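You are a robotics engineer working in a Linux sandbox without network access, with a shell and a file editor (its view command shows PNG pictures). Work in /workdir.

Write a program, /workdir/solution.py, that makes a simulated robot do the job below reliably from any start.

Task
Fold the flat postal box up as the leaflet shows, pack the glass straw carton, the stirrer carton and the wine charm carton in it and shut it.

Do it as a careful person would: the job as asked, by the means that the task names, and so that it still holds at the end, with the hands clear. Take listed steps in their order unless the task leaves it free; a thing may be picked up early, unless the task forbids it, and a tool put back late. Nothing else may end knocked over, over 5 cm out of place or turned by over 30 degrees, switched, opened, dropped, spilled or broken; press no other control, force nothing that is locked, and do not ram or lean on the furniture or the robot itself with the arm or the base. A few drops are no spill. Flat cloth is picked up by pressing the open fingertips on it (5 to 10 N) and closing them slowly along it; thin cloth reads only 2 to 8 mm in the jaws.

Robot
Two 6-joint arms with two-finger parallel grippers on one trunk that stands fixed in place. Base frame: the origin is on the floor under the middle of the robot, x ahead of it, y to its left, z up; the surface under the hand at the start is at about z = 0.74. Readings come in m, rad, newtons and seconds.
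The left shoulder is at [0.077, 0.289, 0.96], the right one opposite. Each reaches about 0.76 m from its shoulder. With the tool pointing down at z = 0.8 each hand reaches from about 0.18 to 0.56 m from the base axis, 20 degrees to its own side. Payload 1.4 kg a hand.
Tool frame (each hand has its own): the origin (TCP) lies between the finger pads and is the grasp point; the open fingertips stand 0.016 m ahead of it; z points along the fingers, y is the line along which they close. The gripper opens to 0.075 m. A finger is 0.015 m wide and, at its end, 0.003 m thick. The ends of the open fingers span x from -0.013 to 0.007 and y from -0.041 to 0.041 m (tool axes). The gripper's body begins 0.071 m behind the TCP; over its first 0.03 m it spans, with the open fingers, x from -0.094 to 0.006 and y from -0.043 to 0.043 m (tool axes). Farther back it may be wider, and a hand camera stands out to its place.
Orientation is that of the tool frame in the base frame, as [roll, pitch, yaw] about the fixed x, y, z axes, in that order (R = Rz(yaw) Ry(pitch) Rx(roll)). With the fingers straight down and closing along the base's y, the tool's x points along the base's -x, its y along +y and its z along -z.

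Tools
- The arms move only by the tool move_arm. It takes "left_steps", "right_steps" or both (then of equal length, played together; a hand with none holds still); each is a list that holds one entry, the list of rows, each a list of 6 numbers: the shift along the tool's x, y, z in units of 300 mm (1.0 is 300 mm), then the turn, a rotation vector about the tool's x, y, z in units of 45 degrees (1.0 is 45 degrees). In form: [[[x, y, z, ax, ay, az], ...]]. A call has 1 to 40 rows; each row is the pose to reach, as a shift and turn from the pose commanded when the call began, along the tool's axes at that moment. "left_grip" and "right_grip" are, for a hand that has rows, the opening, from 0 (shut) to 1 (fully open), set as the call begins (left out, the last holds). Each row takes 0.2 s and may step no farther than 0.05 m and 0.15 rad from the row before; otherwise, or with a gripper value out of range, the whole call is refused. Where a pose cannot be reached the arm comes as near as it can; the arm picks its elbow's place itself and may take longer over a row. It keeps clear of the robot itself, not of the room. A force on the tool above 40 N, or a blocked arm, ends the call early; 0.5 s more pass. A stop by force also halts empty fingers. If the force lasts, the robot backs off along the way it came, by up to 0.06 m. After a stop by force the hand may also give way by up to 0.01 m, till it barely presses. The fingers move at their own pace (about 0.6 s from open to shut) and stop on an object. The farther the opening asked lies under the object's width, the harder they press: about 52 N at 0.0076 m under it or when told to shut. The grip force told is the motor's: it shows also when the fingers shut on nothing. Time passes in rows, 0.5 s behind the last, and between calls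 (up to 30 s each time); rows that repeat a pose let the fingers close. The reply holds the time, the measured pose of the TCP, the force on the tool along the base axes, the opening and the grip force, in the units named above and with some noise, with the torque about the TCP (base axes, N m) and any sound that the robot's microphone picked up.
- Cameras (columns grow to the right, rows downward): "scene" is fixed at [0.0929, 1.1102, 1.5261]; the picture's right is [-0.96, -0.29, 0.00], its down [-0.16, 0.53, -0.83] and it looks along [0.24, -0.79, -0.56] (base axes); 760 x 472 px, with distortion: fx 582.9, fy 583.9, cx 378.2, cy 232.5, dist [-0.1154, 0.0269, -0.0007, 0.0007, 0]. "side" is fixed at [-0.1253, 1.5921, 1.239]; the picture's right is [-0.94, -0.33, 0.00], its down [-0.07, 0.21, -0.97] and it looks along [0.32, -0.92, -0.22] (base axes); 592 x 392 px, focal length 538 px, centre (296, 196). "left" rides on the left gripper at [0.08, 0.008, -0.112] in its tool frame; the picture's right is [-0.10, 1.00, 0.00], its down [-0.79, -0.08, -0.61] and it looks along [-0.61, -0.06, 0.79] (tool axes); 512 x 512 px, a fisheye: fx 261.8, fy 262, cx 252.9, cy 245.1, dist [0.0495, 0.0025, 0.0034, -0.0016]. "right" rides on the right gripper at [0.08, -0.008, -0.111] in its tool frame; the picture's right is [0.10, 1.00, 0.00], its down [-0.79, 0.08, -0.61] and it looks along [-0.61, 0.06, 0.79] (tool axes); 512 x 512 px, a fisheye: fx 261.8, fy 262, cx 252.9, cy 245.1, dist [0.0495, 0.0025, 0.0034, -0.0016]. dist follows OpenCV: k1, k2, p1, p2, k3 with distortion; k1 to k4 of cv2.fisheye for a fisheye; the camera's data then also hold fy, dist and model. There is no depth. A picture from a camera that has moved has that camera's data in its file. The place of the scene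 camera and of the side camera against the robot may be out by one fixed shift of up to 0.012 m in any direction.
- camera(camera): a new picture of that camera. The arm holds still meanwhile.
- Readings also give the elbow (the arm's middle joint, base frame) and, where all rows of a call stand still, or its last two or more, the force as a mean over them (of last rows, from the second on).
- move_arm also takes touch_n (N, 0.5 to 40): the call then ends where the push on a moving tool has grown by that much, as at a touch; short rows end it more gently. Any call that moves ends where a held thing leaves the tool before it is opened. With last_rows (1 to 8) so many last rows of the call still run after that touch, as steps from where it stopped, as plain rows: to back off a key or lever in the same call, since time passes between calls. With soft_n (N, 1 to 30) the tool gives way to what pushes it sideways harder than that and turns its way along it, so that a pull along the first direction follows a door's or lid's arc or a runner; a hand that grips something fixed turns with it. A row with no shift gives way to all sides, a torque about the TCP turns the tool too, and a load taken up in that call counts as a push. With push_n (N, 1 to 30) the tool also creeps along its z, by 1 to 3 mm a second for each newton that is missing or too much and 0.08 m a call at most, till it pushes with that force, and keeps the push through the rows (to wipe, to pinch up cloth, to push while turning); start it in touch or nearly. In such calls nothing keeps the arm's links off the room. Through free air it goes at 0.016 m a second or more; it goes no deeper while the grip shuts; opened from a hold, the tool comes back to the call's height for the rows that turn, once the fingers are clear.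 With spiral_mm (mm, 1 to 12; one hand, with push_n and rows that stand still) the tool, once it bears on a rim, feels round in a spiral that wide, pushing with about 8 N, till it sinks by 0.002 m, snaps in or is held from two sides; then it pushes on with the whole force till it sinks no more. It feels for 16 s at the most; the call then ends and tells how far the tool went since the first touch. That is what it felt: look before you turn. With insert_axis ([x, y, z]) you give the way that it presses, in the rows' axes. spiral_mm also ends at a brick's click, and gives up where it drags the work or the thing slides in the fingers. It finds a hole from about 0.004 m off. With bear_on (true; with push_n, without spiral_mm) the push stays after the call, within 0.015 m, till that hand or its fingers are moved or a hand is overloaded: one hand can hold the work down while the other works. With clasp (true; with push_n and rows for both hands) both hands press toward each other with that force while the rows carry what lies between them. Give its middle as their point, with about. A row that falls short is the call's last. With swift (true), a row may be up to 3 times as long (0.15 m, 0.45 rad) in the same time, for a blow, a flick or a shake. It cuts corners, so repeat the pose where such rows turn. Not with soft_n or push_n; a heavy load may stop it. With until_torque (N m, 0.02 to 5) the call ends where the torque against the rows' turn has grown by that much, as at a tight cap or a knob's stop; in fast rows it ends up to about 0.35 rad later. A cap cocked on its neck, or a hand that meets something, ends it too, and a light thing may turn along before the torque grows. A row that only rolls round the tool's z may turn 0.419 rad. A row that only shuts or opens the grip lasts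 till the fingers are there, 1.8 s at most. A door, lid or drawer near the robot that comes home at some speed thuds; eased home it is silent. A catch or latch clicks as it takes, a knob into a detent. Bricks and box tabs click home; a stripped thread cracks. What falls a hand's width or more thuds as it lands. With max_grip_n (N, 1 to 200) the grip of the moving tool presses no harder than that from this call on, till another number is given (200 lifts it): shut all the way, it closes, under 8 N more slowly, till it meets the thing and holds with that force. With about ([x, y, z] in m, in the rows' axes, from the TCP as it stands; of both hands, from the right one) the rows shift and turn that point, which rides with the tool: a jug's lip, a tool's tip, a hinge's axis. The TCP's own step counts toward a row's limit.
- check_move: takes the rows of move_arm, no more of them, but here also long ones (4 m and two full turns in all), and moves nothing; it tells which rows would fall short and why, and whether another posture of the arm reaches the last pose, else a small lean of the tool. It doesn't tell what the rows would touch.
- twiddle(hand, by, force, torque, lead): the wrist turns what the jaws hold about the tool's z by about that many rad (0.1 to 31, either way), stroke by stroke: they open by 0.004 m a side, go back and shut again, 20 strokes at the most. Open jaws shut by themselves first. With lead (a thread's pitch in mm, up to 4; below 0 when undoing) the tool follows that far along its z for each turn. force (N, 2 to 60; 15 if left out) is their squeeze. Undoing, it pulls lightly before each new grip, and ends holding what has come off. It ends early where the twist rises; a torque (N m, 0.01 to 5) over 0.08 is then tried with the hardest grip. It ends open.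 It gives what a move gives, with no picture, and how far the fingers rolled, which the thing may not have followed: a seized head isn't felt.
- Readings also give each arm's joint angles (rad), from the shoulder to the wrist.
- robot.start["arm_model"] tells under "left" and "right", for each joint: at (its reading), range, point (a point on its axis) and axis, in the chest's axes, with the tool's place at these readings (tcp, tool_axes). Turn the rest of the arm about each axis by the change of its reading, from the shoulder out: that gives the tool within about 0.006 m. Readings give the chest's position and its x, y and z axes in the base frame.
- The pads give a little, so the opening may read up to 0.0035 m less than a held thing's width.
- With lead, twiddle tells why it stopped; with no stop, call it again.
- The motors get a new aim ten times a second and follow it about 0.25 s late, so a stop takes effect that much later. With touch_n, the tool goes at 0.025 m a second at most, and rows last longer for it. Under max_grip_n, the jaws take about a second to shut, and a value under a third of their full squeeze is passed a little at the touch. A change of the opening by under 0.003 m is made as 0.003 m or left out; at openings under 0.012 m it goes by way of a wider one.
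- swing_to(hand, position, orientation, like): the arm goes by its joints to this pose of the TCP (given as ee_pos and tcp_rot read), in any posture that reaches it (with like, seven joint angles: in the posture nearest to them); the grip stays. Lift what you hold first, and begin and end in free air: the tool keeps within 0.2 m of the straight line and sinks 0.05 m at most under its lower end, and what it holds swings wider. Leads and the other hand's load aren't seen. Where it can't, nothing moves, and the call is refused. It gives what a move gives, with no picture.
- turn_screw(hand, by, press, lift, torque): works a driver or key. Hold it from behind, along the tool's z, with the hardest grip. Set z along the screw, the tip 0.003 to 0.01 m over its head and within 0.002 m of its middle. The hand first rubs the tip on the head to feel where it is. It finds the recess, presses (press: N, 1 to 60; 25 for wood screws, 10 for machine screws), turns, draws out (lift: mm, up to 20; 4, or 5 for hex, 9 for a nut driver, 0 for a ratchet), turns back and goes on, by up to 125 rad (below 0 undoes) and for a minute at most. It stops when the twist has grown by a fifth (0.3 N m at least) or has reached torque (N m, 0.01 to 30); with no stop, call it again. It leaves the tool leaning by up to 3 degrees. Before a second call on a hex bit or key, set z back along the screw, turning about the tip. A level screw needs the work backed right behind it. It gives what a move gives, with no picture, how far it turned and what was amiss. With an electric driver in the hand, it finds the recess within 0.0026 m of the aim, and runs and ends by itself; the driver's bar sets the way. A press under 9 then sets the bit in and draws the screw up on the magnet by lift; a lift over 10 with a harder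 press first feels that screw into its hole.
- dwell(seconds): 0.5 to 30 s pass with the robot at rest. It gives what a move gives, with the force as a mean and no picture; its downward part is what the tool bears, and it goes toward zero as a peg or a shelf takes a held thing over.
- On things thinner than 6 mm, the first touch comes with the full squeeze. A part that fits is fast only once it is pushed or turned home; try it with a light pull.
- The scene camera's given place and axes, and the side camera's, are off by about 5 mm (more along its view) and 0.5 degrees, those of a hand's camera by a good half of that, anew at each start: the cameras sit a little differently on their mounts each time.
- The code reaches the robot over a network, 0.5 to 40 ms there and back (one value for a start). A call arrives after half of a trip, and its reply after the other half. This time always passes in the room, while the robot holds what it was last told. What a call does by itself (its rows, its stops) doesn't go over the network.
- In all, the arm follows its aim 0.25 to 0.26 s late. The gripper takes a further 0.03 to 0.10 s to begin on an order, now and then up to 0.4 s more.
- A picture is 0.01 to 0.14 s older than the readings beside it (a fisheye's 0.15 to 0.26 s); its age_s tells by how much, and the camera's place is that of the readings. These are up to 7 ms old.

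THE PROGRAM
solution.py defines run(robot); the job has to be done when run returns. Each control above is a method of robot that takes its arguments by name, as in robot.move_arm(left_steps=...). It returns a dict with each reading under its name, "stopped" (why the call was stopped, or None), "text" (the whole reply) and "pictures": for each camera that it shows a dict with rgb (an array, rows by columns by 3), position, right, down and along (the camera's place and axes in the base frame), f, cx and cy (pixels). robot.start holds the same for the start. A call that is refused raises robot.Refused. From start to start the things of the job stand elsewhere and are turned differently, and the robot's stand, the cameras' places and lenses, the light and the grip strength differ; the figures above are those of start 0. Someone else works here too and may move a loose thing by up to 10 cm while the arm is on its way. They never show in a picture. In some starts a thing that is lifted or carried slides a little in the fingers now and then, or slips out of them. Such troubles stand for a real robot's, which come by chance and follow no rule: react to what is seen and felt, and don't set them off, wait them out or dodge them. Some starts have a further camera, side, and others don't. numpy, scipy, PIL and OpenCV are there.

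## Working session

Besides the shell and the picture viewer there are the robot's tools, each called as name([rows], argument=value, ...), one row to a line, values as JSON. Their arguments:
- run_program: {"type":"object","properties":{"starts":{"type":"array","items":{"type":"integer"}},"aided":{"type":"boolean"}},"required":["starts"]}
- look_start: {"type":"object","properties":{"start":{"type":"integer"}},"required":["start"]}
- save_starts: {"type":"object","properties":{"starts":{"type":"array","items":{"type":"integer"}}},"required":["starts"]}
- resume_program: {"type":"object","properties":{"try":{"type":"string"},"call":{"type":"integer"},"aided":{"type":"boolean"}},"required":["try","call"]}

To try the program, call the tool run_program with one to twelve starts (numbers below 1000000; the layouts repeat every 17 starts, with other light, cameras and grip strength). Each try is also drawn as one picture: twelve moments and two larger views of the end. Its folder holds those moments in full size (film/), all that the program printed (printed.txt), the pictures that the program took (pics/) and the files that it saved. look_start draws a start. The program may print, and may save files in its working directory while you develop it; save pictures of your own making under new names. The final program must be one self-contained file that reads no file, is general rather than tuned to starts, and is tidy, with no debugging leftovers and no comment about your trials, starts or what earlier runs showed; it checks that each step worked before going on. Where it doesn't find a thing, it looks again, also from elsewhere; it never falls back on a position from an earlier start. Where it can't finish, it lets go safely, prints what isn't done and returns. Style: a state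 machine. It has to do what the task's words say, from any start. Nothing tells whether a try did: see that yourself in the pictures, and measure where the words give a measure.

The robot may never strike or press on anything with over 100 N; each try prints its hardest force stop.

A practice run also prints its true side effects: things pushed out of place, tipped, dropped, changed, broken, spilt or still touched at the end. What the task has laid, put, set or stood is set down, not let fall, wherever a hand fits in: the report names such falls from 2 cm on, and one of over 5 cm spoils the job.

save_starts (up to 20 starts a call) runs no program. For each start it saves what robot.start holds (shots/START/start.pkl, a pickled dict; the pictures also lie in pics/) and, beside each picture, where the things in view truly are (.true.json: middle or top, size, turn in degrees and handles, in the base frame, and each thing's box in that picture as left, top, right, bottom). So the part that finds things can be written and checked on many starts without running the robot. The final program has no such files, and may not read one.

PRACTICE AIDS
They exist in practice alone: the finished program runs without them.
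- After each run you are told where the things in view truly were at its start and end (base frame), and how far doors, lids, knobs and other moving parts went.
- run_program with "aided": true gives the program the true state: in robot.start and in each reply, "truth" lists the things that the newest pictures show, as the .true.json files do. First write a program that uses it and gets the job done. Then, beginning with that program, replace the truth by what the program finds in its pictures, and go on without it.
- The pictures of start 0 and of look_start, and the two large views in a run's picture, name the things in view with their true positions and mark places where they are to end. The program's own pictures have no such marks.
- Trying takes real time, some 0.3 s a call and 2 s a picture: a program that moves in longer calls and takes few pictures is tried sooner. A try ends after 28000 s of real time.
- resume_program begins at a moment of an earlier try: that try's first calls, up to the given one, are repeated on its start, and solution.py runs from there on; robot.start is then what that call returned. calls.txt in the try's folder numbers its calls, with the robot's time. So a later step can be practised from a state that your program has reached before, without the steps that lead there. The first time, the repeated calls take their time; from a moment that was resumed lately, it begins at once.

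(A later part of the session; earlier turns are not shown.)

```bash
cd /workdir/src && cat h_job.py
```

```text
# ======================================================================== the job

UNDONE = {'survey': 'the blank was not found', 'fold_sides': 'the sides are not folded up',
          'fold_ears': 'the ears are not folded in', 'fold_front': 'the front wall is not rolled over the ears',
          'latch_front': 'its tabs are not home', 'fold_wings': "the lid's wings are not folded",
          'fold_back': 'the back wall is not raised', 'fold_flap': "the lid's flap is not folded",
          'pack': 'the cartons are not all packed', 'shut': 'the lid is not shut', 'finish': 'the hands are not clear'}
LATCHED = {**dict.fromkeys(SIDES + EARS[:2], 90), 'front': 90, 'top': 87, 'inner': 93}
LIFTED = 17.5       # from this angle on, a fingertip gets under the edge of a side or a wing


class Job:
    """The state machine. Each state checks what is seen, does one step if need be, and names the next state."""

    def __init__(self, robot):
        self.scene = Scene(robot.start)
        self.hands = Hands(robot, self.scene)
        self.eyes = Eyes(self.hands, self.scene)
        self.tracker, self.tries, self.troubles = self.scene.tracker, Counter(), Counter()
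        self.stage, self.last_step, self.handled = self.survey, None, ()

    @property
    def angles(self):
        return self.scene.angles

    # ---- the states

    def survey(self):
        self.eyes.survey()
        return self.fold_sides

    def fold_sides(self):
        waiting = [name for name in SIDES if self.angles[name] < 84]
        if not waiting:
            return self.fold_ears
        name = max(waiting, key=self.ease) if len(waiting) > 1 else waiting[0]
        step = self.lift_edge if self.too_low(name) else self.sweep
        step(name)
        return self.fold_sides

    def fold_ears(self):
        for name in EARS:
            if self.angles[name] < 88:
                self.bend(name, partial(ear_bending, name))
                return self.fold_ears
        return self.fold_front

    def fold_front(self):
        if self.angles['front'] > 80 and self.angles['top'] + self.angles['inner'] > 165:
            return self.latch_front
        if self.angles['front'] < 9:
            self.bend('front', front_tipping)
        else:
            self.roll_front()
        return self.fold_front

    def latch_front(self):
        if self.last_step != 'seating the front wall':
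            self.seat_front()
        elif self.hands.heard.count('click') >= 2:
            self.tracker.fix(LATCHED)
            return self.fold_wings
        elif self.tries['clamping the front wall'] >= 3:
            print('The front wall stands, but its two tabs were not both heard to click home.')
            return self.fold_wings
        else:
            self.clamp_front()
        return self.fold_front

    def fold_wings(self):
        for name in WINGS:
            if self.angles[name] < 90:
                step = self.lift_edge if self.too_low(name) else self.sweep
                step(name)
                return self.fold_wings
        return self.fold_back

    def fold_back(self):
        if self.angles['back'] > 25:
            return self.fold_flap
        self.raise_back()
        return self.fold_back

    def fold_flap(self):
        if self.angles['flap'] > 75:
            return self.pack
        self.bend('flap', flap_bending)
        return self.fold_flap

    def pack(self):
        for carton in self.scene.cartons:
            if carton.berth is None:
                self.pack_carton(carton)
                return self.pack
        return self.shut

    def shut(self):
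        if self.angles['back'] + self.angles['lid'] > 173:
            return self.finish
        self.shut_lid()
        return self.shut

    def finish(self):
        for hand in SIDE:
            self.hands.park(hand)

    def recover(self):
        """Let go, get clear and see anew what the last step has done."""
        self.get_clear()
        if self.stage != self.survey:
            self.tracker.expect({name: self.angles[name] + self.angles['inner'] * (name == 'top') for name in self.handled})
            if self.tracker.lost:
                self.eyes.find_box()
            self.eyes.inspect()
        self.handled = ()
        return self.stage

    def give_up(self):
        undone = list(UNDONE)[list(UNDONE).index(self.stage.__name__):]
        with suppress(Trouble):
            self.get_clear()
            self.finish()
            undone.remove('finish')
        if undone:
            print('Not done:', '; '.join(UNDONE[name] for name in undone) + '.')

    def run(self):
        state = self.survey
        while state:
            if state.__name__ in UNDONE:
                self.stage = state
            try:
                state = state()
            except Trouble as trouble:
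                print(f'In state {state.__name__}: {trouble}.')
                self.troubles[self.stage.__name__] += 1
                hopeless = isinstance(trouble, Hopeless) or self.troubles[self.stage.__name__] > 10
                state = self.give_up if hopeless else self.recover

    # ---- what all steps share

    def count(self, what, most):
        self.tries[what] += 1
        if self.tries[what] > most:
            raise Hopeless(f'{what} did not work')

    def too_low(self, name):
        """Whether a panel's edge has to be lifted further before a finger gets under it."""
        if self.last_step == f'folding {name}':
            return self.angles[name] < LIFTED + 9
        return self.angles[name] < LIFTED - 0.8 * max(self.tries[f'lifting {name}'] - 3, 0)

    def begin(self, what, most, make_step, handled):
        """Plan a step and take up its stances; returns the plan, the working hand and its path."""
        self.count(what, most)
        plan = self.prepare(make_step)
        hand, path = self.engage(plan)
        self.last_step, self.handled = what, handled
        return plan, hand, path

    def get_clear(self):
        """Set down what is carried, let go of the card and draw the hands back from it."""
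        scene, hands = self.scene, self.hands
        for hand, arm in scene.arms.items():
            if scene.carried and arm.grip == 0 and arm.opening > 0.01:
                self.put_back(hand)
            if (panel_gaps(gripper_balls(arm.tool, arm.opening), scene.panels).min() < 0.03 or arm.point[2] < TABLE + 0.05):
                way = way_of(arm.tool)
                hands.move({hand: [way.shifted(UP * 0.002)]})
                if arm.opening > arm.grip + 0.001 or arm.opening > 0.03:
                    hands.grip(hand, min(arm.opening + 0.022, WIDE))
                hands.move({hand: [way.withdrawn(0.03), way.withdrawn(0.04).shifted(UP * 0.05)]}, step=0.015)
        if scene.carried:
            scene.carried.carton.pose, scene.carried = None, None

    def prepare(self, make_step):
        """Plan a step; slide the box to a better place first if it cannot be done well where the box lies."""
        for slides_left in (3, 2, 1, 0):
            step = make_step(self.angles)
            plan = step.plan(self.scene.box, self.scene.room)
            worth = plan.score - 4 * effort(step.home, place_of(self.scene.box)) if plan else -np.inf
            if worth > 0.7 or not slides_left or not self.relocate(step, worth + 0.4):
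                break
        if not plan:
            raise Trouble('the arms do not reach the box')
        return plan

    def relocate(self, step, least):
        """Bring the box toward a place where the step is worth at least so much; returns whether there is a way to."""
        grips = self.handles()
        if not grips and self.stage != self.fold_sides:
            return False
        places = better_place(step, Ground(self.scene, turning=bool(grips)), least)
        choices = grips or Choices(floor_holds([((0.05, 0), 0)], 10, {}, self.angles), self.angles)
        slide = None if places is None else best_slide(choices, places, self.scene)
        if slide:
            self.count('sliding the box', 30)
            move = self.slide if grips else self.drag
            move(*slide)
        return bool(slide)

    def hover(self, stance):
        """Go to the first stop of a stance and look from there; returns its path for what was seen."""
        first = next(iter(stance.path(self.scene).values()))[0]
        self.hands.travel(stance.hand, first.way, first.opening)
        self.eyes.confirm(stance.hand)
        return stance.path(self.scene)

    def engage(self, plan):
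        """Set the holding hand on the box, if there is one, and bring the working one over its work."""
        if plan.holder:
            self.hands.park(plan.worker.hand)
            self.hands.press(plan.holder.hand, self.hover(plan.holder)['hold'][0].way)
        else:
            self.hands.park(OTHER[plan.worker.hand])
        return plan.worker.hand, self.hover(plan.worker)

    def release(self, plan, expected):
        """Take the holding hand off, and see to what angles the panels have sprung back."""
        if plan.holder:
            self.hands.lift(plan.holder.hand)
        self.review(expected)

    def review(self, expected):
        self.handled = ()
        self.tracker.expect(expected)
        self.eyes.inspect()

    def take(self, hand, path, force=200):
        self.hands.move({hand: ways_of(path['near'])}, step=0.012)
        self.hands.grip(hand, 0, force)
        if not 0.0008 < self.hands[hand].opening < 0.005:
            raise Trouble('the jaws missed the card')

    def let_go(self, hand, path):
        self.hands.move({hand: ways_of(path['ease'])}, step=0.012)
        self.hands.grip(hand, path['ease'][0].opening)
        self.hands.move({hand: ways_of(path['leave'])}, step=0.015)

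    # ---- the steps

    def handles(self):
        """The grips by which the box can be slid from where it lies, or None."""
        names = [name for name in SIDES if self.angles[name] > LIFTED - 3]
        grips = names and handle_grips(names, self.angles)
        return grips if grips and grips.best(self.scene.box, self.scene.room) > -np.inf else None

    def ease(self, name):
        """How well a side can be lifted and folded where the blank lies, and how far it has come."""
        steps = edge_lifting(name, self.angles), sweeping(name, {**self.angles, name: max(self.angles[name], 20)})
        plans = [step.plan(self.scene.box, self.scene.room) for step in steps]
        progress = min(self.angles[name], 20) / 20 - self.tries[f'folding {name}']
        return sum(plan.score if plan else -1 for plan in plans) + progress

    def drag(self, stance, places):
        """Take the blank along by the friction of the fingertips on its floor."""
        hand, path = self.engage(Plan(0, stance, None))
        way, start = path['hold'][0].way, place_of(self.scene.box)
        shifts = (places - start) * [1, 1, 0]
        self.hands.press(hand, way)
        try:
            self.hands.move({hand: [way.adjusted(shift, 4 * unit(shifts[-1])) for shift in shifts[1:]]}, step=0.008)
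        finally:
            self.tracker.put(start + (self.hands[hand].point - way.point) * [1, 1, 0])
        self.hands.lift(hand)
        self.review({})

    def slide(self, stance, places):
        """Take the box along by a side."""
        hand, path = self.engage(Plan(0, stance, None))
        self.take(hand, path)
        name, grip = stance.option.detail, path['work'][-1].way.shifted().within(inverse(self.scene.box))
        ways, self.handled = [grip.within(box) for box in on_table(places)], [name]
        try:
            self.hands.move({hand: [way.shifted(UP * 0.003) for way in ways] + ways[-1:]}, step=0.015, turn=0.08)
        finally:
            self.tracker.put(place_of(self.hands[hand].tool @ inverse(grip.tool)))
        self.let_go(hand, stance.path(self.scene))
        self.review({name: path['leave'][0].angles[name]})

    def lift_edge(self, name):
        plan, hand, _ = self.begin(f'lifting {name}', 14, partial(edge_lifting, name), [name])
        hands, lift, rest = self.hands, plan.worker.option.detail, max(self.angles[name], 0)

        def way(*arguments, **more):
            return lift.way(inside, *arguments, **more).within(self.scene.box)

        inside = lift.inside(0.069, rest)
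        above = [way(-2.4, WIDE).shifted(UP * height) for height in (0.012, 0.005, 0.001)]
        hands.move({hand: above + [way(-2.4, WIDE, 2, -1), way(-2.4, WIDE, 14, -2)]})
        hands.grip(hand, 0, 5)
        if hands[hand].opening > 0.05:
            inside = lift.inside(hands[hand].opening, rest)
            for count, (angle, roll, opening, up) in enumerate(lift.rows(inside, rest)):
                pull = np.interp(angle, [25, 50], [6, 1.8])
                hands.move({hand: [way(roll, opening, 24 * plan.worker.share, up, pull)]}, {hand: 0},
                           max_grip_n=11 + 0.4 * (count % 2))
                if hands[hand].opening < opening - 0.012:
                    hands.grip(hand, 0.9 * WIDE)
                    break
            else:
                hands.wait(3)
        else:
            angle, roll = rest, -2.4
            hands.move({hand: [way(roll, WIDE)]})
        hands.move({hand: [way(roll, WIDE, 3)]}, {hand: WIDE}, max_grip_n=200)
        hands.move({hand: [way(roll, WIDE), way(roll / 2, WIDE).shifted(UP * 0.06)]})
        self.release(plan, {name: max(rest_after(angle), rest)})

    def sweep(self, name):
        plan, hand, path = self.begin(f'folding {name}', 5, partial(sweeping, name), with_children(name))
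        hands, expected = self.hands, {part: self.angles[part] for part in with_children(name)}
        hands.move({hand: ways_of(path['near'], path['work'][:1])}, step=0.008)
        if not hands.push_round(hand, path['work'], name):
            hands.lift(hand)
        else:
            if path['bear']:
                self.bear_down(hand, name, ways_of(path['bear']))
            else:
                hands.wait(6)
            back = [stop.way.shifted() for stop in path['work'][-2::-1] if stop.angles[name] > 90 - 10 * (name in WINGS)]
            hands.move({hand: back + [back[-1].shifted(UP * 0.06)]})
            expected = {**dict.fromkeys(expected, -37), name: 91 if name in SIDES else 99}
        self.release(plan, expected)

    def bear_down(self, hand, name, ways):
        """Keep a side folded over for a while, with the force that keeps the fingertip on the last way."""
        crease, outward, _, _ = hinge(name, {})

        def angle(point):
            lever = apply(inverse(self.scene.box), point) - crease
            return azimuth([lever @ outward, lever[2]]) % 360

        share, end = 0.9, self.hands.time + 11
        self.hands.move({hand: ways[:1]}, step=0.008)
        while self.hands.time < end:
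            self.hands.move({hand: [ways[-1].pushing(ways[-1].force * share)]})
            share = np.clip(share + 0.04 * (angle(ways[-1].point) + 3 - angle(self.hands[hand].point)), 0.3, 1.25)

    def bend(self, name, make_step):
        plan, hand, path = self.begin(f'bending {name}', 6, make_step, [name])
        self.take(hand, path)
        self.hands.move({hand: ways_of(path['work'])}, step=0.012, turn=0.08)
        self.hands.wait(8)
        self.let_go(hand, path)
        self.release(plan, {name: path['leave'][0].angles[name]})

    def roll_front(self):
        plan, hand, path = self.begin('rolling the front wall', 4, rolling, ['front', 'top'])
        hands = self.hands
        hands.heard = ''
        for stop in path['near'] + path['work']:
            hands.move({hand: [stop.way]}, {hand: stop.opening}, step=0.008)
        hands.follow(hand, path['roll'], lambda stop: (0 if stop.way.torque.any() else 0.025, 0.008, 0.025), 0.005)
        last, box = path['roll'][-1].way.within(inverse(self.scene.box)), self.scene.box

        def astride(opening):
            at = TIP - Y * np.sign(last.axes[0, 1]) * opening / 2
            return Way([-0.0781, last.point[1], 0.007], last.axes, -UP * 3, at).within(box)

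        hands.move({hand: [astride(0.04)]}, step=0.005)
        hands.lift(plan.holder.hand, 0.03)
        for opening in (0.03, 0.02, 0.012):
            hands.move({hand: [astride(opening)]}, {hand: opening}, step=0.005)
        self.tracker.put(place_of(box) + box[:3, 0] * 0.005)
        self.squeeze_front(hand)

    def clamp_front(self):
        _, hand, path = self.begin('clamping the front wall', 5, clamping, ['front', 'top'])
        self.hands.move({hand: ways_of(path['near'], path['work'])}, step=0.012)
        self.squeeze_front(hand)

    def squeeze_front(self, hand):
        """Squeeze the inner wall's tabs over their slots, then stroke the wall down in a light grip till they click."""
        hands, arm = self.hands, self.hands[hand]
        for _ in range(4):
            hands.grip(hand, 0, 32)
            all_layers = 0.006 < arm.opening < 0.013
            hands.grip(hand, 0.0135)
            way = Way([*arm.point[:2], TABLE + 0.013], arm.way.axes, at=arm.way.at)
            hands.move({hand: [way]})
            hands.grip(hand, 0, 12)
            hands.move({hand: [way.pushing(-UP * 18)]})
            hands.move({hand: [way.shifted(arm.point - way.point)]})
            if hands.heard.count('click') >= 2 or not all_layers:
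                break
        hands.grip(hand, 0.05)
        hands.lift(hand, 0.085)
        self.see_front(all_layers)

    def seat_front(self):
        _, hand, path = self.begin('seating the front wall', 8, seating, ['front'])
        self.hands.press(hand, path['hold'][0].way)
        self.hands.wait(2)
        self.hands.lift(hand)
        self.see_front(True)

    def see_front(self, rolled):
        """See how the front wall stands; `rolled` tells that the inner wall should be hanging behind it."""
        if rolled:
            self.tracker.assume({'top': 86, 'inner': 94, 'ear_lf': 90, 'ear_rf': 90}, 1)
            self.review({'front': 90})
        if not rolled or self.angles['front'] < 80:
            self.review({'front': 50, 'top': 90, 'ear_lf': 95, 'ear_rf': 95})

    def raise_back(self):
        plan, hand, path = self.begin('raising the back wall', 5, back_raising, ['back', 'lid'])
        self.take(hand, path, 12)
        if self.hands.push_round(hand, path['work'], 'back', step=0.015, keep=0.8, most=4):
            self.hands.wait(6)
        self.let_go(hand, path)
        self.release(plan, {'back': 33, 'lid': -1})

    def carton_grips(self, carton):
        """The hand that takes a carton best, and its grips with their merits."""
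        choices, best = picking(carton, self.scene), (-np.inf, None, [])
        for hand in SIDE if choices else ():
            fits = choices.fits(hand, self.scene.box, self.scene.room, 30)
            scores = rating(fits.merits, fits.rooms) - 1.5
            if scores.max(initial=-np.inf) > best[0]:
                best = scores.max(), hand, [(choices.options[n].detail, score) for n, score in zip(fits.numbers, scores)]
        return best[1:]

    def pack_carton(self, carton):
        """Take a carton to its slot. One that has fallen into the box stays there if it cannot be taken."""
        scene, hands, what = self.scene, self.hands, f'packing the {carton.name}'
        self.count(what, 8)
        if carton.pose is None:
            self.eyes.find_carton(carton)
        hand, grips = self.carton_grips(carton)
        if scene.in_box(carton) and (not grips or self.tries[what] > 4):
            carton.berth = inverse(scene.box) @ carton.pose
            return
        if not grips:
            carton.pose = None
            raise Trouble(f'no hand reaches the {carton.name}')
        plan = self.prepare(partial(placing, hand, carton, grips, scene.bed(carton)))
        grip, opening = plan.worker.option.detail
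        self.pick(hand, carton, grip, opening)
        hands.travel(hand, plan.worker.path(scene)['hover'][0].way)
        scene.see_grip(self.eyes.confirm(hand))
        self.set_down(hand, plan.worker.path(scene)['work'][0].way.tool @ inverse(grip.tool))
        carton.berth = inverse(scene.box) @ carton.pose
        self.eyes.check_packed()

    def pick(self, hand, carton, grip, opening):
        hands = self.hands
        hands.park(OTHER[hand])
        hands.travel(hand, grip.within(carton.pose).shifted(UP * 0.08), opening)
        self.eyes.confirm_carton(hand, carton, self.tries[f'packing the {carton.name}'] < 4)
        way = grip.within(carton.pose)
        hands.move({hand: [way.shifted(UP * 0.03), way.shifted(UP * 0.012)]})
        hands.move({hand: [way]}, step=0.004)
        hands.grip(hand, 0, 20)
        if abs(hands[hand].opening - carton.size[1]) > 0.005:
            raise Trouble(f'the jaws missed the {carton.name}')
        self.scene.pick_up(carton, grip)
        hands.move({hand: [way.shifted(UP * 0.01), way.shifted(UP * 0.08)]}, step=0.015)

    def set_down(self, hand, goal):
        """Lower the carried carton to that pose till it rests, and let it go."""
        (carton, grip, _), hands = self.scene.carried, self.hands
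        way = grip.within(goal)
        hands.move({hand: [way.shifted(UP * height) for height in (0.08, 0.04, 0.008)]}, step=0.012)
        hands.move({hand: [way, way.pushing(-UP * 3)]}, step=0.004)
        if hands[hand].point[2] > way.point[2] + 0.012:
            raise Trouble(f'the {carton.name} has caught on something')
        carton.pose, self.scene.carried = goal, None
        hands.grip(hand, carton.size[1] + 0.005)
        hands.move({hand: [way.shifted(UP * 0.03), way.shifted(UP * 0.08)]}, step=0.012)

    def put_back(self, hand):
        carton, grip, _ = self.scene.carried
        self.hands.move({hand: [way_of(self.hands[hand].tool).shifted(UP * 0.04)]})
        self.hands.travel(hand, grip.within(carton.pose).shifted(UP * 0.08))
        self.set_down(hand, carton.pose)
        self.scene.note_cartons()

    def shut_lid(self):
        for hand in SIDE:
            self.hands.grip(hand, max(self.hands[hand].grip, 0.022))
        plan, hand, path = self.begin('shutting the lid', 4, shutting, ['back', 'lid', 'flap'])
        hands, guide = self.hands, plan.holder.hand
        hands.move({hand: ways_of(path['near'], path['work'][:1])}, step=0.008)
        hands.follow(hand, path['work'][1:], lambda stop: (0.012, 0.01, 0.012), 0.01)
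        hands.follow(hand, path['tuck'], lambda stop: (0.012, 0.01, 0.025))
        way, away = hands[guide].way, -self.scene.box[:3, 0]
        shifts = NOTHING, UP * 0.004, UP * 0.01 + away * 0.02, UP * 0.04 + away * 0.06
        hands.move({guide: [way.shifted(shift) for shift in shifts]}, step=0.01)
        hands.follow(hand, path['alone'], lambda stop: (0.012, 0.01, 0.025))
        hands.move({hand: [path['alone'][-1].way.pushing(-UP * 9)]})
        hands.wait(5)
        hands.lift(hand, 0.1)
        self.review({'back': 88, 'lid': 93, 'flap': 87})


def run(robot):
    Job(robot).run()
```

```bash
cd /workdir/src && cat a_geometry.py b_arm.py c_box.py
```

```text
"""Fold a flat postal box, pack three cartons in it and shut it.

The parts, in their order: geometry, the arms, the model of the box, sight, motion,
the planner, the steps that it chooses among, and the state machine that does the job.
Lengths are in metres and forces in newtons; joints are in radians, other angles in degrees.
"""
import re
from collections import Counter, defaultdict, namedtuple
from contextlib import suppress
from copy import copy
from functools import cached_property, lru_cache, partial
from itertools import product

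import cv2
import numpy as np
from scipy import ndimage
from scipy.spatial.distance import cdist
from scipy.spatial.transform import Rotation
from scipy.stats import siegelslopes

# ======================================================================== geometry

X, Y, UP = np.eye(3)
NOTHING = np.zeros(3)
TABLE = 0.74


class Trouble(Exception):
    """A step cannot go on as it was planned."""


class Hopeless(Trouble):
    """A step has been tried as often as makes sense."""


def norm(vectors):
    return np.sqrt(np.square(vectors).sum(-1))


def dot(a, b):
    return (a * b).sum(-1)


def unit(vectors):
    return vectors / norm(vectors)[..., None]


def cross(a, b):
    a, b = np.asarray(a), np.asarray(b)
    return a[..., [1, 2, 0]] * b[..., [2, 0, 1]] - a[..., [2, 0, 1]] * b[..., [1, 2, 0]]


def rotation(vector):
    return cv2.Rodrigues(np.array(vector, float))[0]


def rotation_vector(axes):
    return cv2.Rodrigues(np.array(axes))[0].ravel()


def about(axis, degrees):
    return rotation(axis * np.radians(degrees))


def spin(axis, radians):
    """Rotations about the coordinate axis with that number, for an array of angles."""
    i, j = (axis + 1) % 3, (axis + 2) % 3
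    axes = np.zeros(np.shape(radians) + (3, 3))
    axes[..., axis, axis] = 1
    axes[..., i, i] = axes[..., j, j] = np.cos(radians)
    axes[..., j, i] = np.sin(radians)
    axes[..., i, j] = -axes[..., j, i]
    return axes


def pose(point, axes=np.eye(3)):
    matrix = np.zeros(np.shape(point)[:-1] + (4, 4))
    matrix[..., :3, :3], matrix[..., :3, 3], matrix[..., 3, 3] = axes, point, 1
    return matrix


def nudge(change):
    """The pose that is given as a shift and a rotation vector."""
    return pose(change[:3], rotation(change[3:]))


def inverse(matrix):
    return np.linalg.inv(matrix)


def apply(matrix, points):
    """Carry one point or a list of points by a pose, or by each of an array of poses."""
    points = np.asarray(points, float)
    origin = matrix[..., :3, 3] if points.ndim == 1 else matrix[..., None, :3, 3]
    return points @ matrix[..., :3, :3].swapaxes(-1, -2) + origin


def frame(z, x):
    z = unit(z)
    x = unit(x - z * (x @ z))
    return np.column_stack([x, cross(z, x), z])


def on_table(place):
    """The pose of what lies on the table at (x, y, heading)."""
    place = np.asarray(place, float)
    return pose(place * [1, 1, 0] + UP * TABLE, spin(2, np.radians(place[..., 2])))


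def azimuth(direction):
    return np.degrees(np.arctan2(direction[1], direction[0]))


def wrap(degrees):
    return (degrees + 180) % 360 - 180


def place_of(matrix):
    return np.array([matrix[0, 3], matrix[1, 3], azimuth(matrix[:3, 0])])


def effort(start, goals):
    """How far the outer parts of the box have to go between places."""
    return np.hypot(norm((goals - start)[..., :2]), np.radians(wrap((goals - start)[..., 2])) * 0.2)


# ======================================================================== the arms

SIDE = {'left': 1, 'right': -1}
OTHER = {'left': 'right', 'right': 'left'}
SHOULDER = {hand: np.array([0.06, 0.3 * side, 0.96]) for hand, side in SIDE.items()}
LIMITS = np.array([[-2.58, -1.535, 0.035, -1.535, 0.035, -2.059],
                   [3.01, 2.059, 3.054, 1.535, 3.106, 2.059]])
UPPER_ARM, FOREARM, WRIST = 0.264, np.array([0.245, 0, 0.06]), 0.074
FLANGE, TOOL = about(Y, 90), np.array([0.044, 0, 0.1663])
TIP = np.array([0, 0, 0.015])
WIDE = 0.075
DOWN = frame(-UP, -X)

STIFFNESS = np.array([80, 80, 80, 11, 10.5, 10])            # N m per rad that the command is ahead
DRAG = np.array([4.5, 12.5, 9, 8, 8.5, 6]) * 1e-3           # rad by which friction keeps a joint behind
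FLEX = np.array([1.5, 0.7, 0.7, 4.3, 2.8, 3]) * 1e-3        # rad per N m that the readings do not show
PLAY = np.array([3.3, 0.6, 0, 0.2, 1.1, 0.4]) * 1e-3        # rad of backlash
MASSES = np.array([1.3, 0.9, 0.45, 0.35, 0.65])

# An arm's faults: the zeros of its joints, then shift and turn of its shoulder and of its camera's mount.
USUAL_FAULTS = np.r_[np.zeros(8), -0.002, -0.002, -0.015, np.zeros(7)]
FAULT_SPREAD = np.r_[8, 14, 10, 33, 26, 30, 9, 3, 3, 4, 5, 2, 3, 2, 3, 5, 5, 5] * 1e-3

Links = namedtuple('Links', 'shoulder elbow wrist centre wrist_axes tool')


def limit_margin(joints):
    return np.minimum(joints - LIMITS[0], LIMITS[1] - joints).min(-1)


def solve_arm(hand, tool):
    """The joints for tool poses, and how far these are from a limit (below 0: out of reach)."""
    side, axes = SIDE[hand], tool[..., :3, :3]
    centre = tool[..., :3, 3] - axes @ TOOL - SHOULDER[hand]
    swing = np.arctan2(centre[..., 1], centre[..., 0])
    local = spin(2, -swing) @ axes @ FLANGE.T
    pitch = (np.arctan2(-local[..., 2, 0], local[..., 0, 0]) + np.pi / 2) % (2 * np.pi) - np.pi / 2
    yaw = np.arcsin(np.clip(local[..., 1, 0], -1, 1))
    roll = np.arctan2(-local[..., 1, 2], local[..., 1, 1])
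    out = norm(centre[..., :2]) - 0.02 - WRIST * np.cos(pitch)
    up = centre[..., 2] + WRIST * np.sin(pitch)
    span, forearm = np.hypot(out, up), norm(FOREARM)
    bend = np.arccos(np.clip((span ** 2 - UPPER_ARM ** 2 - forearm ** 2) / (2 * UPPER_ARM * forearm), -1, 1))
    lift = np.arctan2(out, up) - np.arctan2(forearm * np.sin(bend), UPPER_ARM + forearm * np.cos(bend))
    elbow = bend + np.arctan2(FOREARM[2], FOREARM[0])
    joints = np.stack([-side * swing, lift, elbow, pitch - lift - elbow + np.pi / 2,
                       np.pi / 2 + side * yaw, -side * roll], -1)
    return joints, np.minimum(limit_margin(joints), (UPPER_ARM + forearm - 0.009 - span) * 10)


def links_at(hand, joints):
    side = SIDE[hand]
    swing, lift, elbow, pitch, yaw, roll = np.moveaxis(joints, -1, 0)
    base = spin(2, -side * swing)
    forearm = base @ spin(1, lift + elbow - np.pi / 2)
    wrist_axes = forearm @ spin(1, pitch)
    axes = wrist_axes @ spin(2, side * (yaw - np.pi / 2)) @ spin(0, -side * roll) @ FLANGE
    shoulder = SHOULDER[hand] + base[..., 0] * 0.02
    elbow = shoulder + (base @ spin(1, lift))[..., 2] * UPPER_ARM
    wrist = elbow + forearm @ FOREARM
    centre = wrist + wrist_axes[..., 0] * WRIST
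    return Links(shoulder, elbow, wrist, centre, wrist_axes, pose(centre + axes @ TOOL, axes))


def joint_lines(hand, links):
    """The axes of the six joints, and a point on each."""
    side, level = SIDE[hand], links.wrist_axes[..., 1]
    axes = -side * UP, level, level, level, side * links.wrist_axes[..., 2], -side * links.tool[..., :3, 2]
    points = SHOULDER[hand], links.shoulder, links.elbow, links.wrist, links.centre, links.centre
    return np.stack(np.broadcast_arrays(*axes), -2), np.stack(np.broadcast_arrays(*points), -2)


def jacobian(hand, joints):
    """One row for each joint: the shift and the turn that it gives the tool."""
    links = links_at(hand, joints)
    axes, points = joint_lines(hand, links)
    return np.concatenate([cross(axes, links.tool[..., None, :3, 3] - points), axes], -1)


def weight_torques(hand, joints):
    links = links_at(hand, joints)
    axes, points = joint_lines(hand, links)
    middles = np.vstack([(points[1:4] + points[2:5]) / 2, links.centre + links.tool[:3, 2] * 0.02,
                         apply(links.tool, [-0.038, 0, -0.09])])
    levers = np.array([MASSES[j:] @ (middles[j:] - points[j + 1]) for j in range(5)])
    return np.r_[0, (cross(levers, -9.81 * UP) * axes[1:]).sum(1)]


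def shoulder_fault(hand, faults):
    turn = rotation(faults[9:12])
    return pose(SHOULDER[hand] + faults[6:9] - turn @ SHOULDER[hand], turn)


def true_tool(hand, faults, joints):
    return shoulder_fault(hand, faults) @ links_at(hand, joints + faults[:6]).tool


def _gripper_balls():
    """Rows of x, y, z, radius, and the side to which the ball goes as the jaws open."""
    balls = []
    for z, thickness, belly, count in ((0.013, 0.003, -0.005, 2), (0, 0.005, -0.016, 2), (-0.018, 0.009, -0.031, 3),
                                       (-0.038, 0.016, -0.048, 4), (-0.056, 0.024, -0.05, 3)):
        radius = thickness / 2
        balls += [(x, side * radius, z, radius, side)
                  for x in np.linspace(belly + radius, 0.007 - radius, count) for side in (1, -1)]
    balls += [(x, y, -0.085, 0.019, 0) for x in (-0.078, -0.044, -0.01) for y in (-0.028, 0, 0.028)]
    balls += [(-0.044, 0, -0.12, 0.033, 0), (-0.044, 0, -0.16, 0.036, 0), (0.01, 0, -0.122, 0.012, 0),
              (0.04, 0, -0.122, 0.012, 0), (0.085, 0, -0.118, 0.024, 0)]
    return np.array(balls)


# For keeping clear, an arm is a set of balls: first the fingers, then the rest of the gripper, then the links.
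GRIPPER = _gripper_balls()
FINGERS = np.count_nonzero(GRIPPER[:, 4])
RADII = np.r_[GRIPPER[:, 3], 0.035, 0.036, 0.04, [0.036] * 5, [0.045] * 3]
BULK = np.r_[0:FINGERS:3, FINGERS:len(RADII)]


def gripper_balls(tool, opening):
    return apply(tool, GRIPPER[:, :3] + np.multiply.outer(opening / 2, GRIPPER[:, 4:] * Y))


def arm_balls(hand, joints, opening):
    shoulder, elbow, wrist, centre, wrist_axes, tool = links_at(hand, joints)
    knee = elbow + 0.03 * unit(elbow - (shoulder + wrist) / 2)
    balls = [centre + wrist_axes[..., 2] * 0.05, (wrist + centre) / 2 + wrist_axes[..., 2] * 0.03, wrist]
    balls += [wrist + (knee - wrist) * share for share in np.linspace(0.15, 0.95, 5)]
    balls += [elbow + (shoulder - elbow) * share for share in (0, 0.18, 0.36)]
    return np.concatenate([gripper_balls(tool, opening), np.stack(balls, -2)], -2)


def apart(arms, others):
    """The gap between each arm of `arms` (..., balls, 3) and the nearest of all the `others`."""
    balls, others = arms[..., BULK, :], others[..., BULK, :].reshape(-1, 3)
    gaps = cdist(balls.reshape(-1, 3), others) - np.resize(RADII[BULK], len(others))
    return (gaps.min(1).reshape(balls.shape[:-1]) - RADII[BULK]).min(-1)


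class Way:
    """The tool's point `at` stands at `point`, with the tool's `axes`, and pushes with `force` and `torque`."""

    def __init__(self, point, axes, force=NOTHING, at=TIP, torque=NOTHING):
        self.point, self.axes, self.force, self.at, self.torque = np.array(point, float), axes, force, at, torque

    @property
    def tool(self):
        return pose(self.point - self.axes @ self.at, self.axes)

    @property
    def wrench(self):
        return np.concatenate([self.force, cross(self.axes @ self.at, self.force) + self.torque])

    def within(self, matrix):
        axes = matrix[:3, :3]
        return Way(apply(matrix, self.point), axes @ self.axes, axes @ self.force, self.at, axes @ self.torque)

    def shifted(self, shift=NOTHING):
        """This way, shifted and without its push."""
        return Way(self.point + shift, self.axes, at=self.at)

    def pushing(self, force):
        return Way(self.point, self.axes, force, self.at)

    def adjusted(self, shift, force=NOTHING):
        return Way(self.point + shift, self.axes, self.force + force, self.at, self.torque)

    def withdrawn(self, distance):
        return self.shifted(-self.axes[:, 2] * distance)

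    def toward(self, goal, share):
        point = apply(self.tool, goal.at)
        torque = self.torque + cross(self.point - point, self.force)
        axes = rotation(rotation_vector(goal.axes @ self.axes.T) * share) @ self.axes
        return Way(point + (goal.point - point) * share, axes, self.force + (goal.force - self.force) * share,
                   goal.at, torque + (goal.torque - torque) * share)

    def steps_to(self, goal, step, turn):
        """Ways up to the goal, of which none is far from the last or pushes much harder."""
        ramp = 1 if norm(self.force) < 1.5 and norm(goal.force) < 4.5 else 2.5
        count = max(1, norm(goal.point - apply(self.tool, goal.at)) / step, norm(goal.force - self.force) / ramp,
                    norm(goal.tool[:3, 3] - self.tool[:3, 3]) / 0.03,
                    norm(rotation_vector(goal.axes @ self.axes.T)) / turn)
        count = int(np.ceil(count - 1e-6))
        return [self.toward(goal, (k + 1) / count) for k in range(count)]


def way_of(tool):
    return Way(apply(tool, TIP), tool[:3, :3])


class Arm:
    """Where an arm truly is, and what has to be commanded to bring it somewhere."""

    def __init__(self, hand, reply):
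        self.hand, self.faults = hand, USUAL_FAULTS.copy()
        self.sense, self.grip = np.zeros(6), WIDE
        self.read(reply)
        self.forget_aim()

    def read(self, reply):
        axes = Rotation.from_euler('xyz', reply[self.hand + '_tcp_rot']).as_matrix()
        self.reading = pose(reply[self.hand + '_ee_pos'], axes)
        self.joints = solve_arm(self.hand, self.reading)[0]
        self.opening = reply[self.hand + '_opening']

    def forget_aim(self):
        """Take the readings for the command, as the robot does after a stop."""
        self.command, self.aimed, self.torques, self.adrift = self.reading, self.joints, np.zeros(6), True
        self.way = way_of(self.tool)

    @property
    def bent_joints(self):
        return self.joints + FLEX * (weight_torques(self.hand, self.joints) - self.torques) - PLAY * self.sense

    @property
    def tool(self):
        return true_tool(self.hand, self.faults, self.bent_joints)

    @property
    def point(self):
        """Where the point of the tool that is being steered has got to."""
        return apply(self.tool, self.way.at)

    @property
    def balls(self):
        """The arm as it stands and as it is commanded: the robot keeps the other arm clear of both."""
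        return arm_balls(self.hand, solve_arm(self.hand, np.array([self.way.tool, self.command]))[0], self.opening)

    @property
    def true_balls(self):
        balls = arm_balls(self.hand, self.bent_joints + self.faults[:6], self.opening)
        return apply(shoulder_fault(self.hand, self.faults), balls)

    def camera_correction(self, faults):
        """What carries the hand camera's pose, as it is given, to the true one."""
        return true_tool(self.hand, faults, self.bent_joints) @ nudge(faults[12:]) @ inverse(self.reading)

    def aim(self, way, sense=None):
        """The pose to command for a way; it makes up for the arm's faults, friction and give."""
        joints = solve_arm(self.hand, inverse(shoulder_fault(self.hand, self.faults)) @ way.tool)[0] - self.faults[:6]
        self.torques = jacobian(self.hand, joints) @ way.wrench
        joints = joints - FLEX * (weight_torques(self.hand, joints) - self.torques)
        self.sense = np.clip(self.sense + ((joints - self.aimed) / 0.002 if sense is None else sense), -1, 1)
        self.aimed, self.way = joints, way
        return links_at(self.hand, joints + (DRAG + PLAY) * self.sense + self.torques / STIFFNESS).tool


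# ======================================================================== the box
# The box's frame lies under the middle of its floor: x points to the lid, y to the left side, z up.
# A panel is given as it lies in the flat blank; its angle counts from there, toward the inside.
# The floor's own angle tips the whole box over its front crease.

CARD = 0.003
Panel = namedtuple('Panel', 'parent crease axis outline')
Hinge = namedtuple('Hinge', 'point outward normal axis')


def _panels():
    def mirrored(points):
        return [(x, -y) for x, y in points][::-1]

    def whole(half):
        return half + mirrored(half)

    side = [(-0.0732, 0.1015), (0.0732, 0.1015), (0.0732, 0.1548), (-0.0732, 0.1548)]
    back_ear = [(0.0732, 0.1035), (0.132, 0.1035), (0.132, 0.1425), (0.112, 0.1535), (0.0732, 0.1535)]
    front_ear = [(-x, y) for x, y in back_ear][::-1]
    wing = [(0.134, 0.097), (0.266, 0.097), (0.249, 0.142), (0.187, 0.142), (0.171, 0.135), (0.156, 0.125),
            (0.143, 0.112)]
    inner = [(-0.1363, 0.0985), (-0.188, 0.0975), (-0.188, 0.074), (-0.191, 0.072), (-0.191, 0.042), (-0.188, 0.04)]
    table = {
        'floor': (None, (-0.0766, 0), -Y, whole([(0.0766, 0.1015), (-0.0766, 0.1015)])),
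        'side_l': ('floor', (0, 0.1015), X, side),
        'side_r': ('floor', (0, -0.1015), -X, mirrored(side)),
        'ear_lf': ('side_l', (-0.0732, 0), Y, front_ear),
        'ear_rf': ('side_r', (-0.0732, 0), Y, mirrored(front_ear)),
        'ear_lb': ('side_l', (0.0732, 0), -Y, back_ear),
        'ear_rb': ('side_r', (0.0732, 0), -Y, mirrored(back_ear)),
        'front': ('floor', (-0.0766, 0), Y, whole([(-0.0766, 0.1025), (-0.1296, 0.1025)])),
        'top': ('front', (-0.1296, 0), Y, whole([(-0.1296, 0.0985), (-0.1363, 0.0985)])),
        'inner': ('top', (-0.1363, 0), Y, whole(inner)),
        'back': ('floor', (0.0766, 0), -Y, whole([(0.1297, 0.1015), (0.0766, 0.1015)])),
        'lid': ('back', (0.1297, 0), -Y, whole([(0.273, 0.097), (0.1297, 0.097)])),
        'wing_l': ('lid', (0, 0.097), X, wing),
        'wing_r': ('lid', (0, -0.097), -X, mirrored(wing)),
        'flap': ('lid', (0.273, 0), -Y, whole([(0.318, 0.079), (0.273, 0.091)])),
    }
    return {name: Panel(parent, np.array([*crease, CARD / 2]), axis, np.array(outline))
            for name, (parent, crease, axis, outline) in table.items()}


PANELS = _panels()
NUMBER = {name: number for number, name in enumerate(PANELS)}
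HINGES = list(PANELS)[1:]
SIDES, WINGS = ('side_l', 'side_r'), ('wing_l', 'wing_r')
EARS = ('ear_lf', 'ear_rf', 'ear_lb', 'ear_rb')
FRONT_WALL = ('front', 'top', 'inner')
PANEL_LOW = np.array([[*panel.outline.min(0), 0] for panel in PANELS.values()])
PANEL_HIGH = np.array([[*panel.outline.max(0), CARD] for panel in PANELS.values()])


def panel_poses(angles):
    """For each panel, the pose that carries it from the flat blank to its place in the box's frame."""
    return _panel_poses(tuple(angles.get(name, 0) for name in PANELS))


@lru_cache(4000)
def _panel_poses(angles):
    poses = []
    for panel, angle in zip(PANELS.values(), angles):
        turn, parent = about(panel.axis, angle), poses[NUMBER[panel.parent]] if panel.parent else np.eye(4)
        poses.append(parent @ pose(panel.crease - turn @ panel.crease, turn))
    return np.array(poses)


def panel_pose(name, angles):
    return panel_poses(angles)[NUMBER[name]]


def hinge(name, angles):
    """A point of a panel's crease, the way from there to its free edge, its inner normal and its axis."""
    matrix, panel = panel_pose(name, angles), PANELS[name]
    axis, normal = matrix[:3, :3] @ panel.axis, matrix[:3, 2]
    return Hinge(apply(matrix, panel.crease), cross(normal, axis), normal, axis)


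def with_children(name):
    return [name] + [member for child in HINGES if PANELS[child].parent == name for member in with_children(child)]


def panel_gaps(points, poses):
    """How far points (..., n, 3) are from each of the panels at poses (..., panels, 4, 4): (..., panels, n)."""
    local = (points[..., None, :, :] - poses[..., None, :3, 3]) @ poses[..., :3, :3]
    beyond = np.maximum(PANEL_LOW[:, None] - local, local - PANEL_HIGH[:, None])
    return norm(np.maximum(beyond, 0)) + np.minimum(beyond.max(-1), 0)


def outline_points(angles):
    """Points round all the panels, in the box's frame."""
    points = []
    for panel, matrix in zip(PANELS.values(), panel_poses(angles)):
        for a, b in zip(panel.outline, np.roll(panel.outline, -1, 0)):
            line = np.linspace(a, b, int(norm(b - a) / 0.04) + 1, endpoint=False)
            points.append(apply(matrix, np.c_[line, np.zeros(len(line))]))
    points = np.vstack(points)
    return points[np.unique(np.round(points / 0.012), axis=0, return_index=True)[1]]
```

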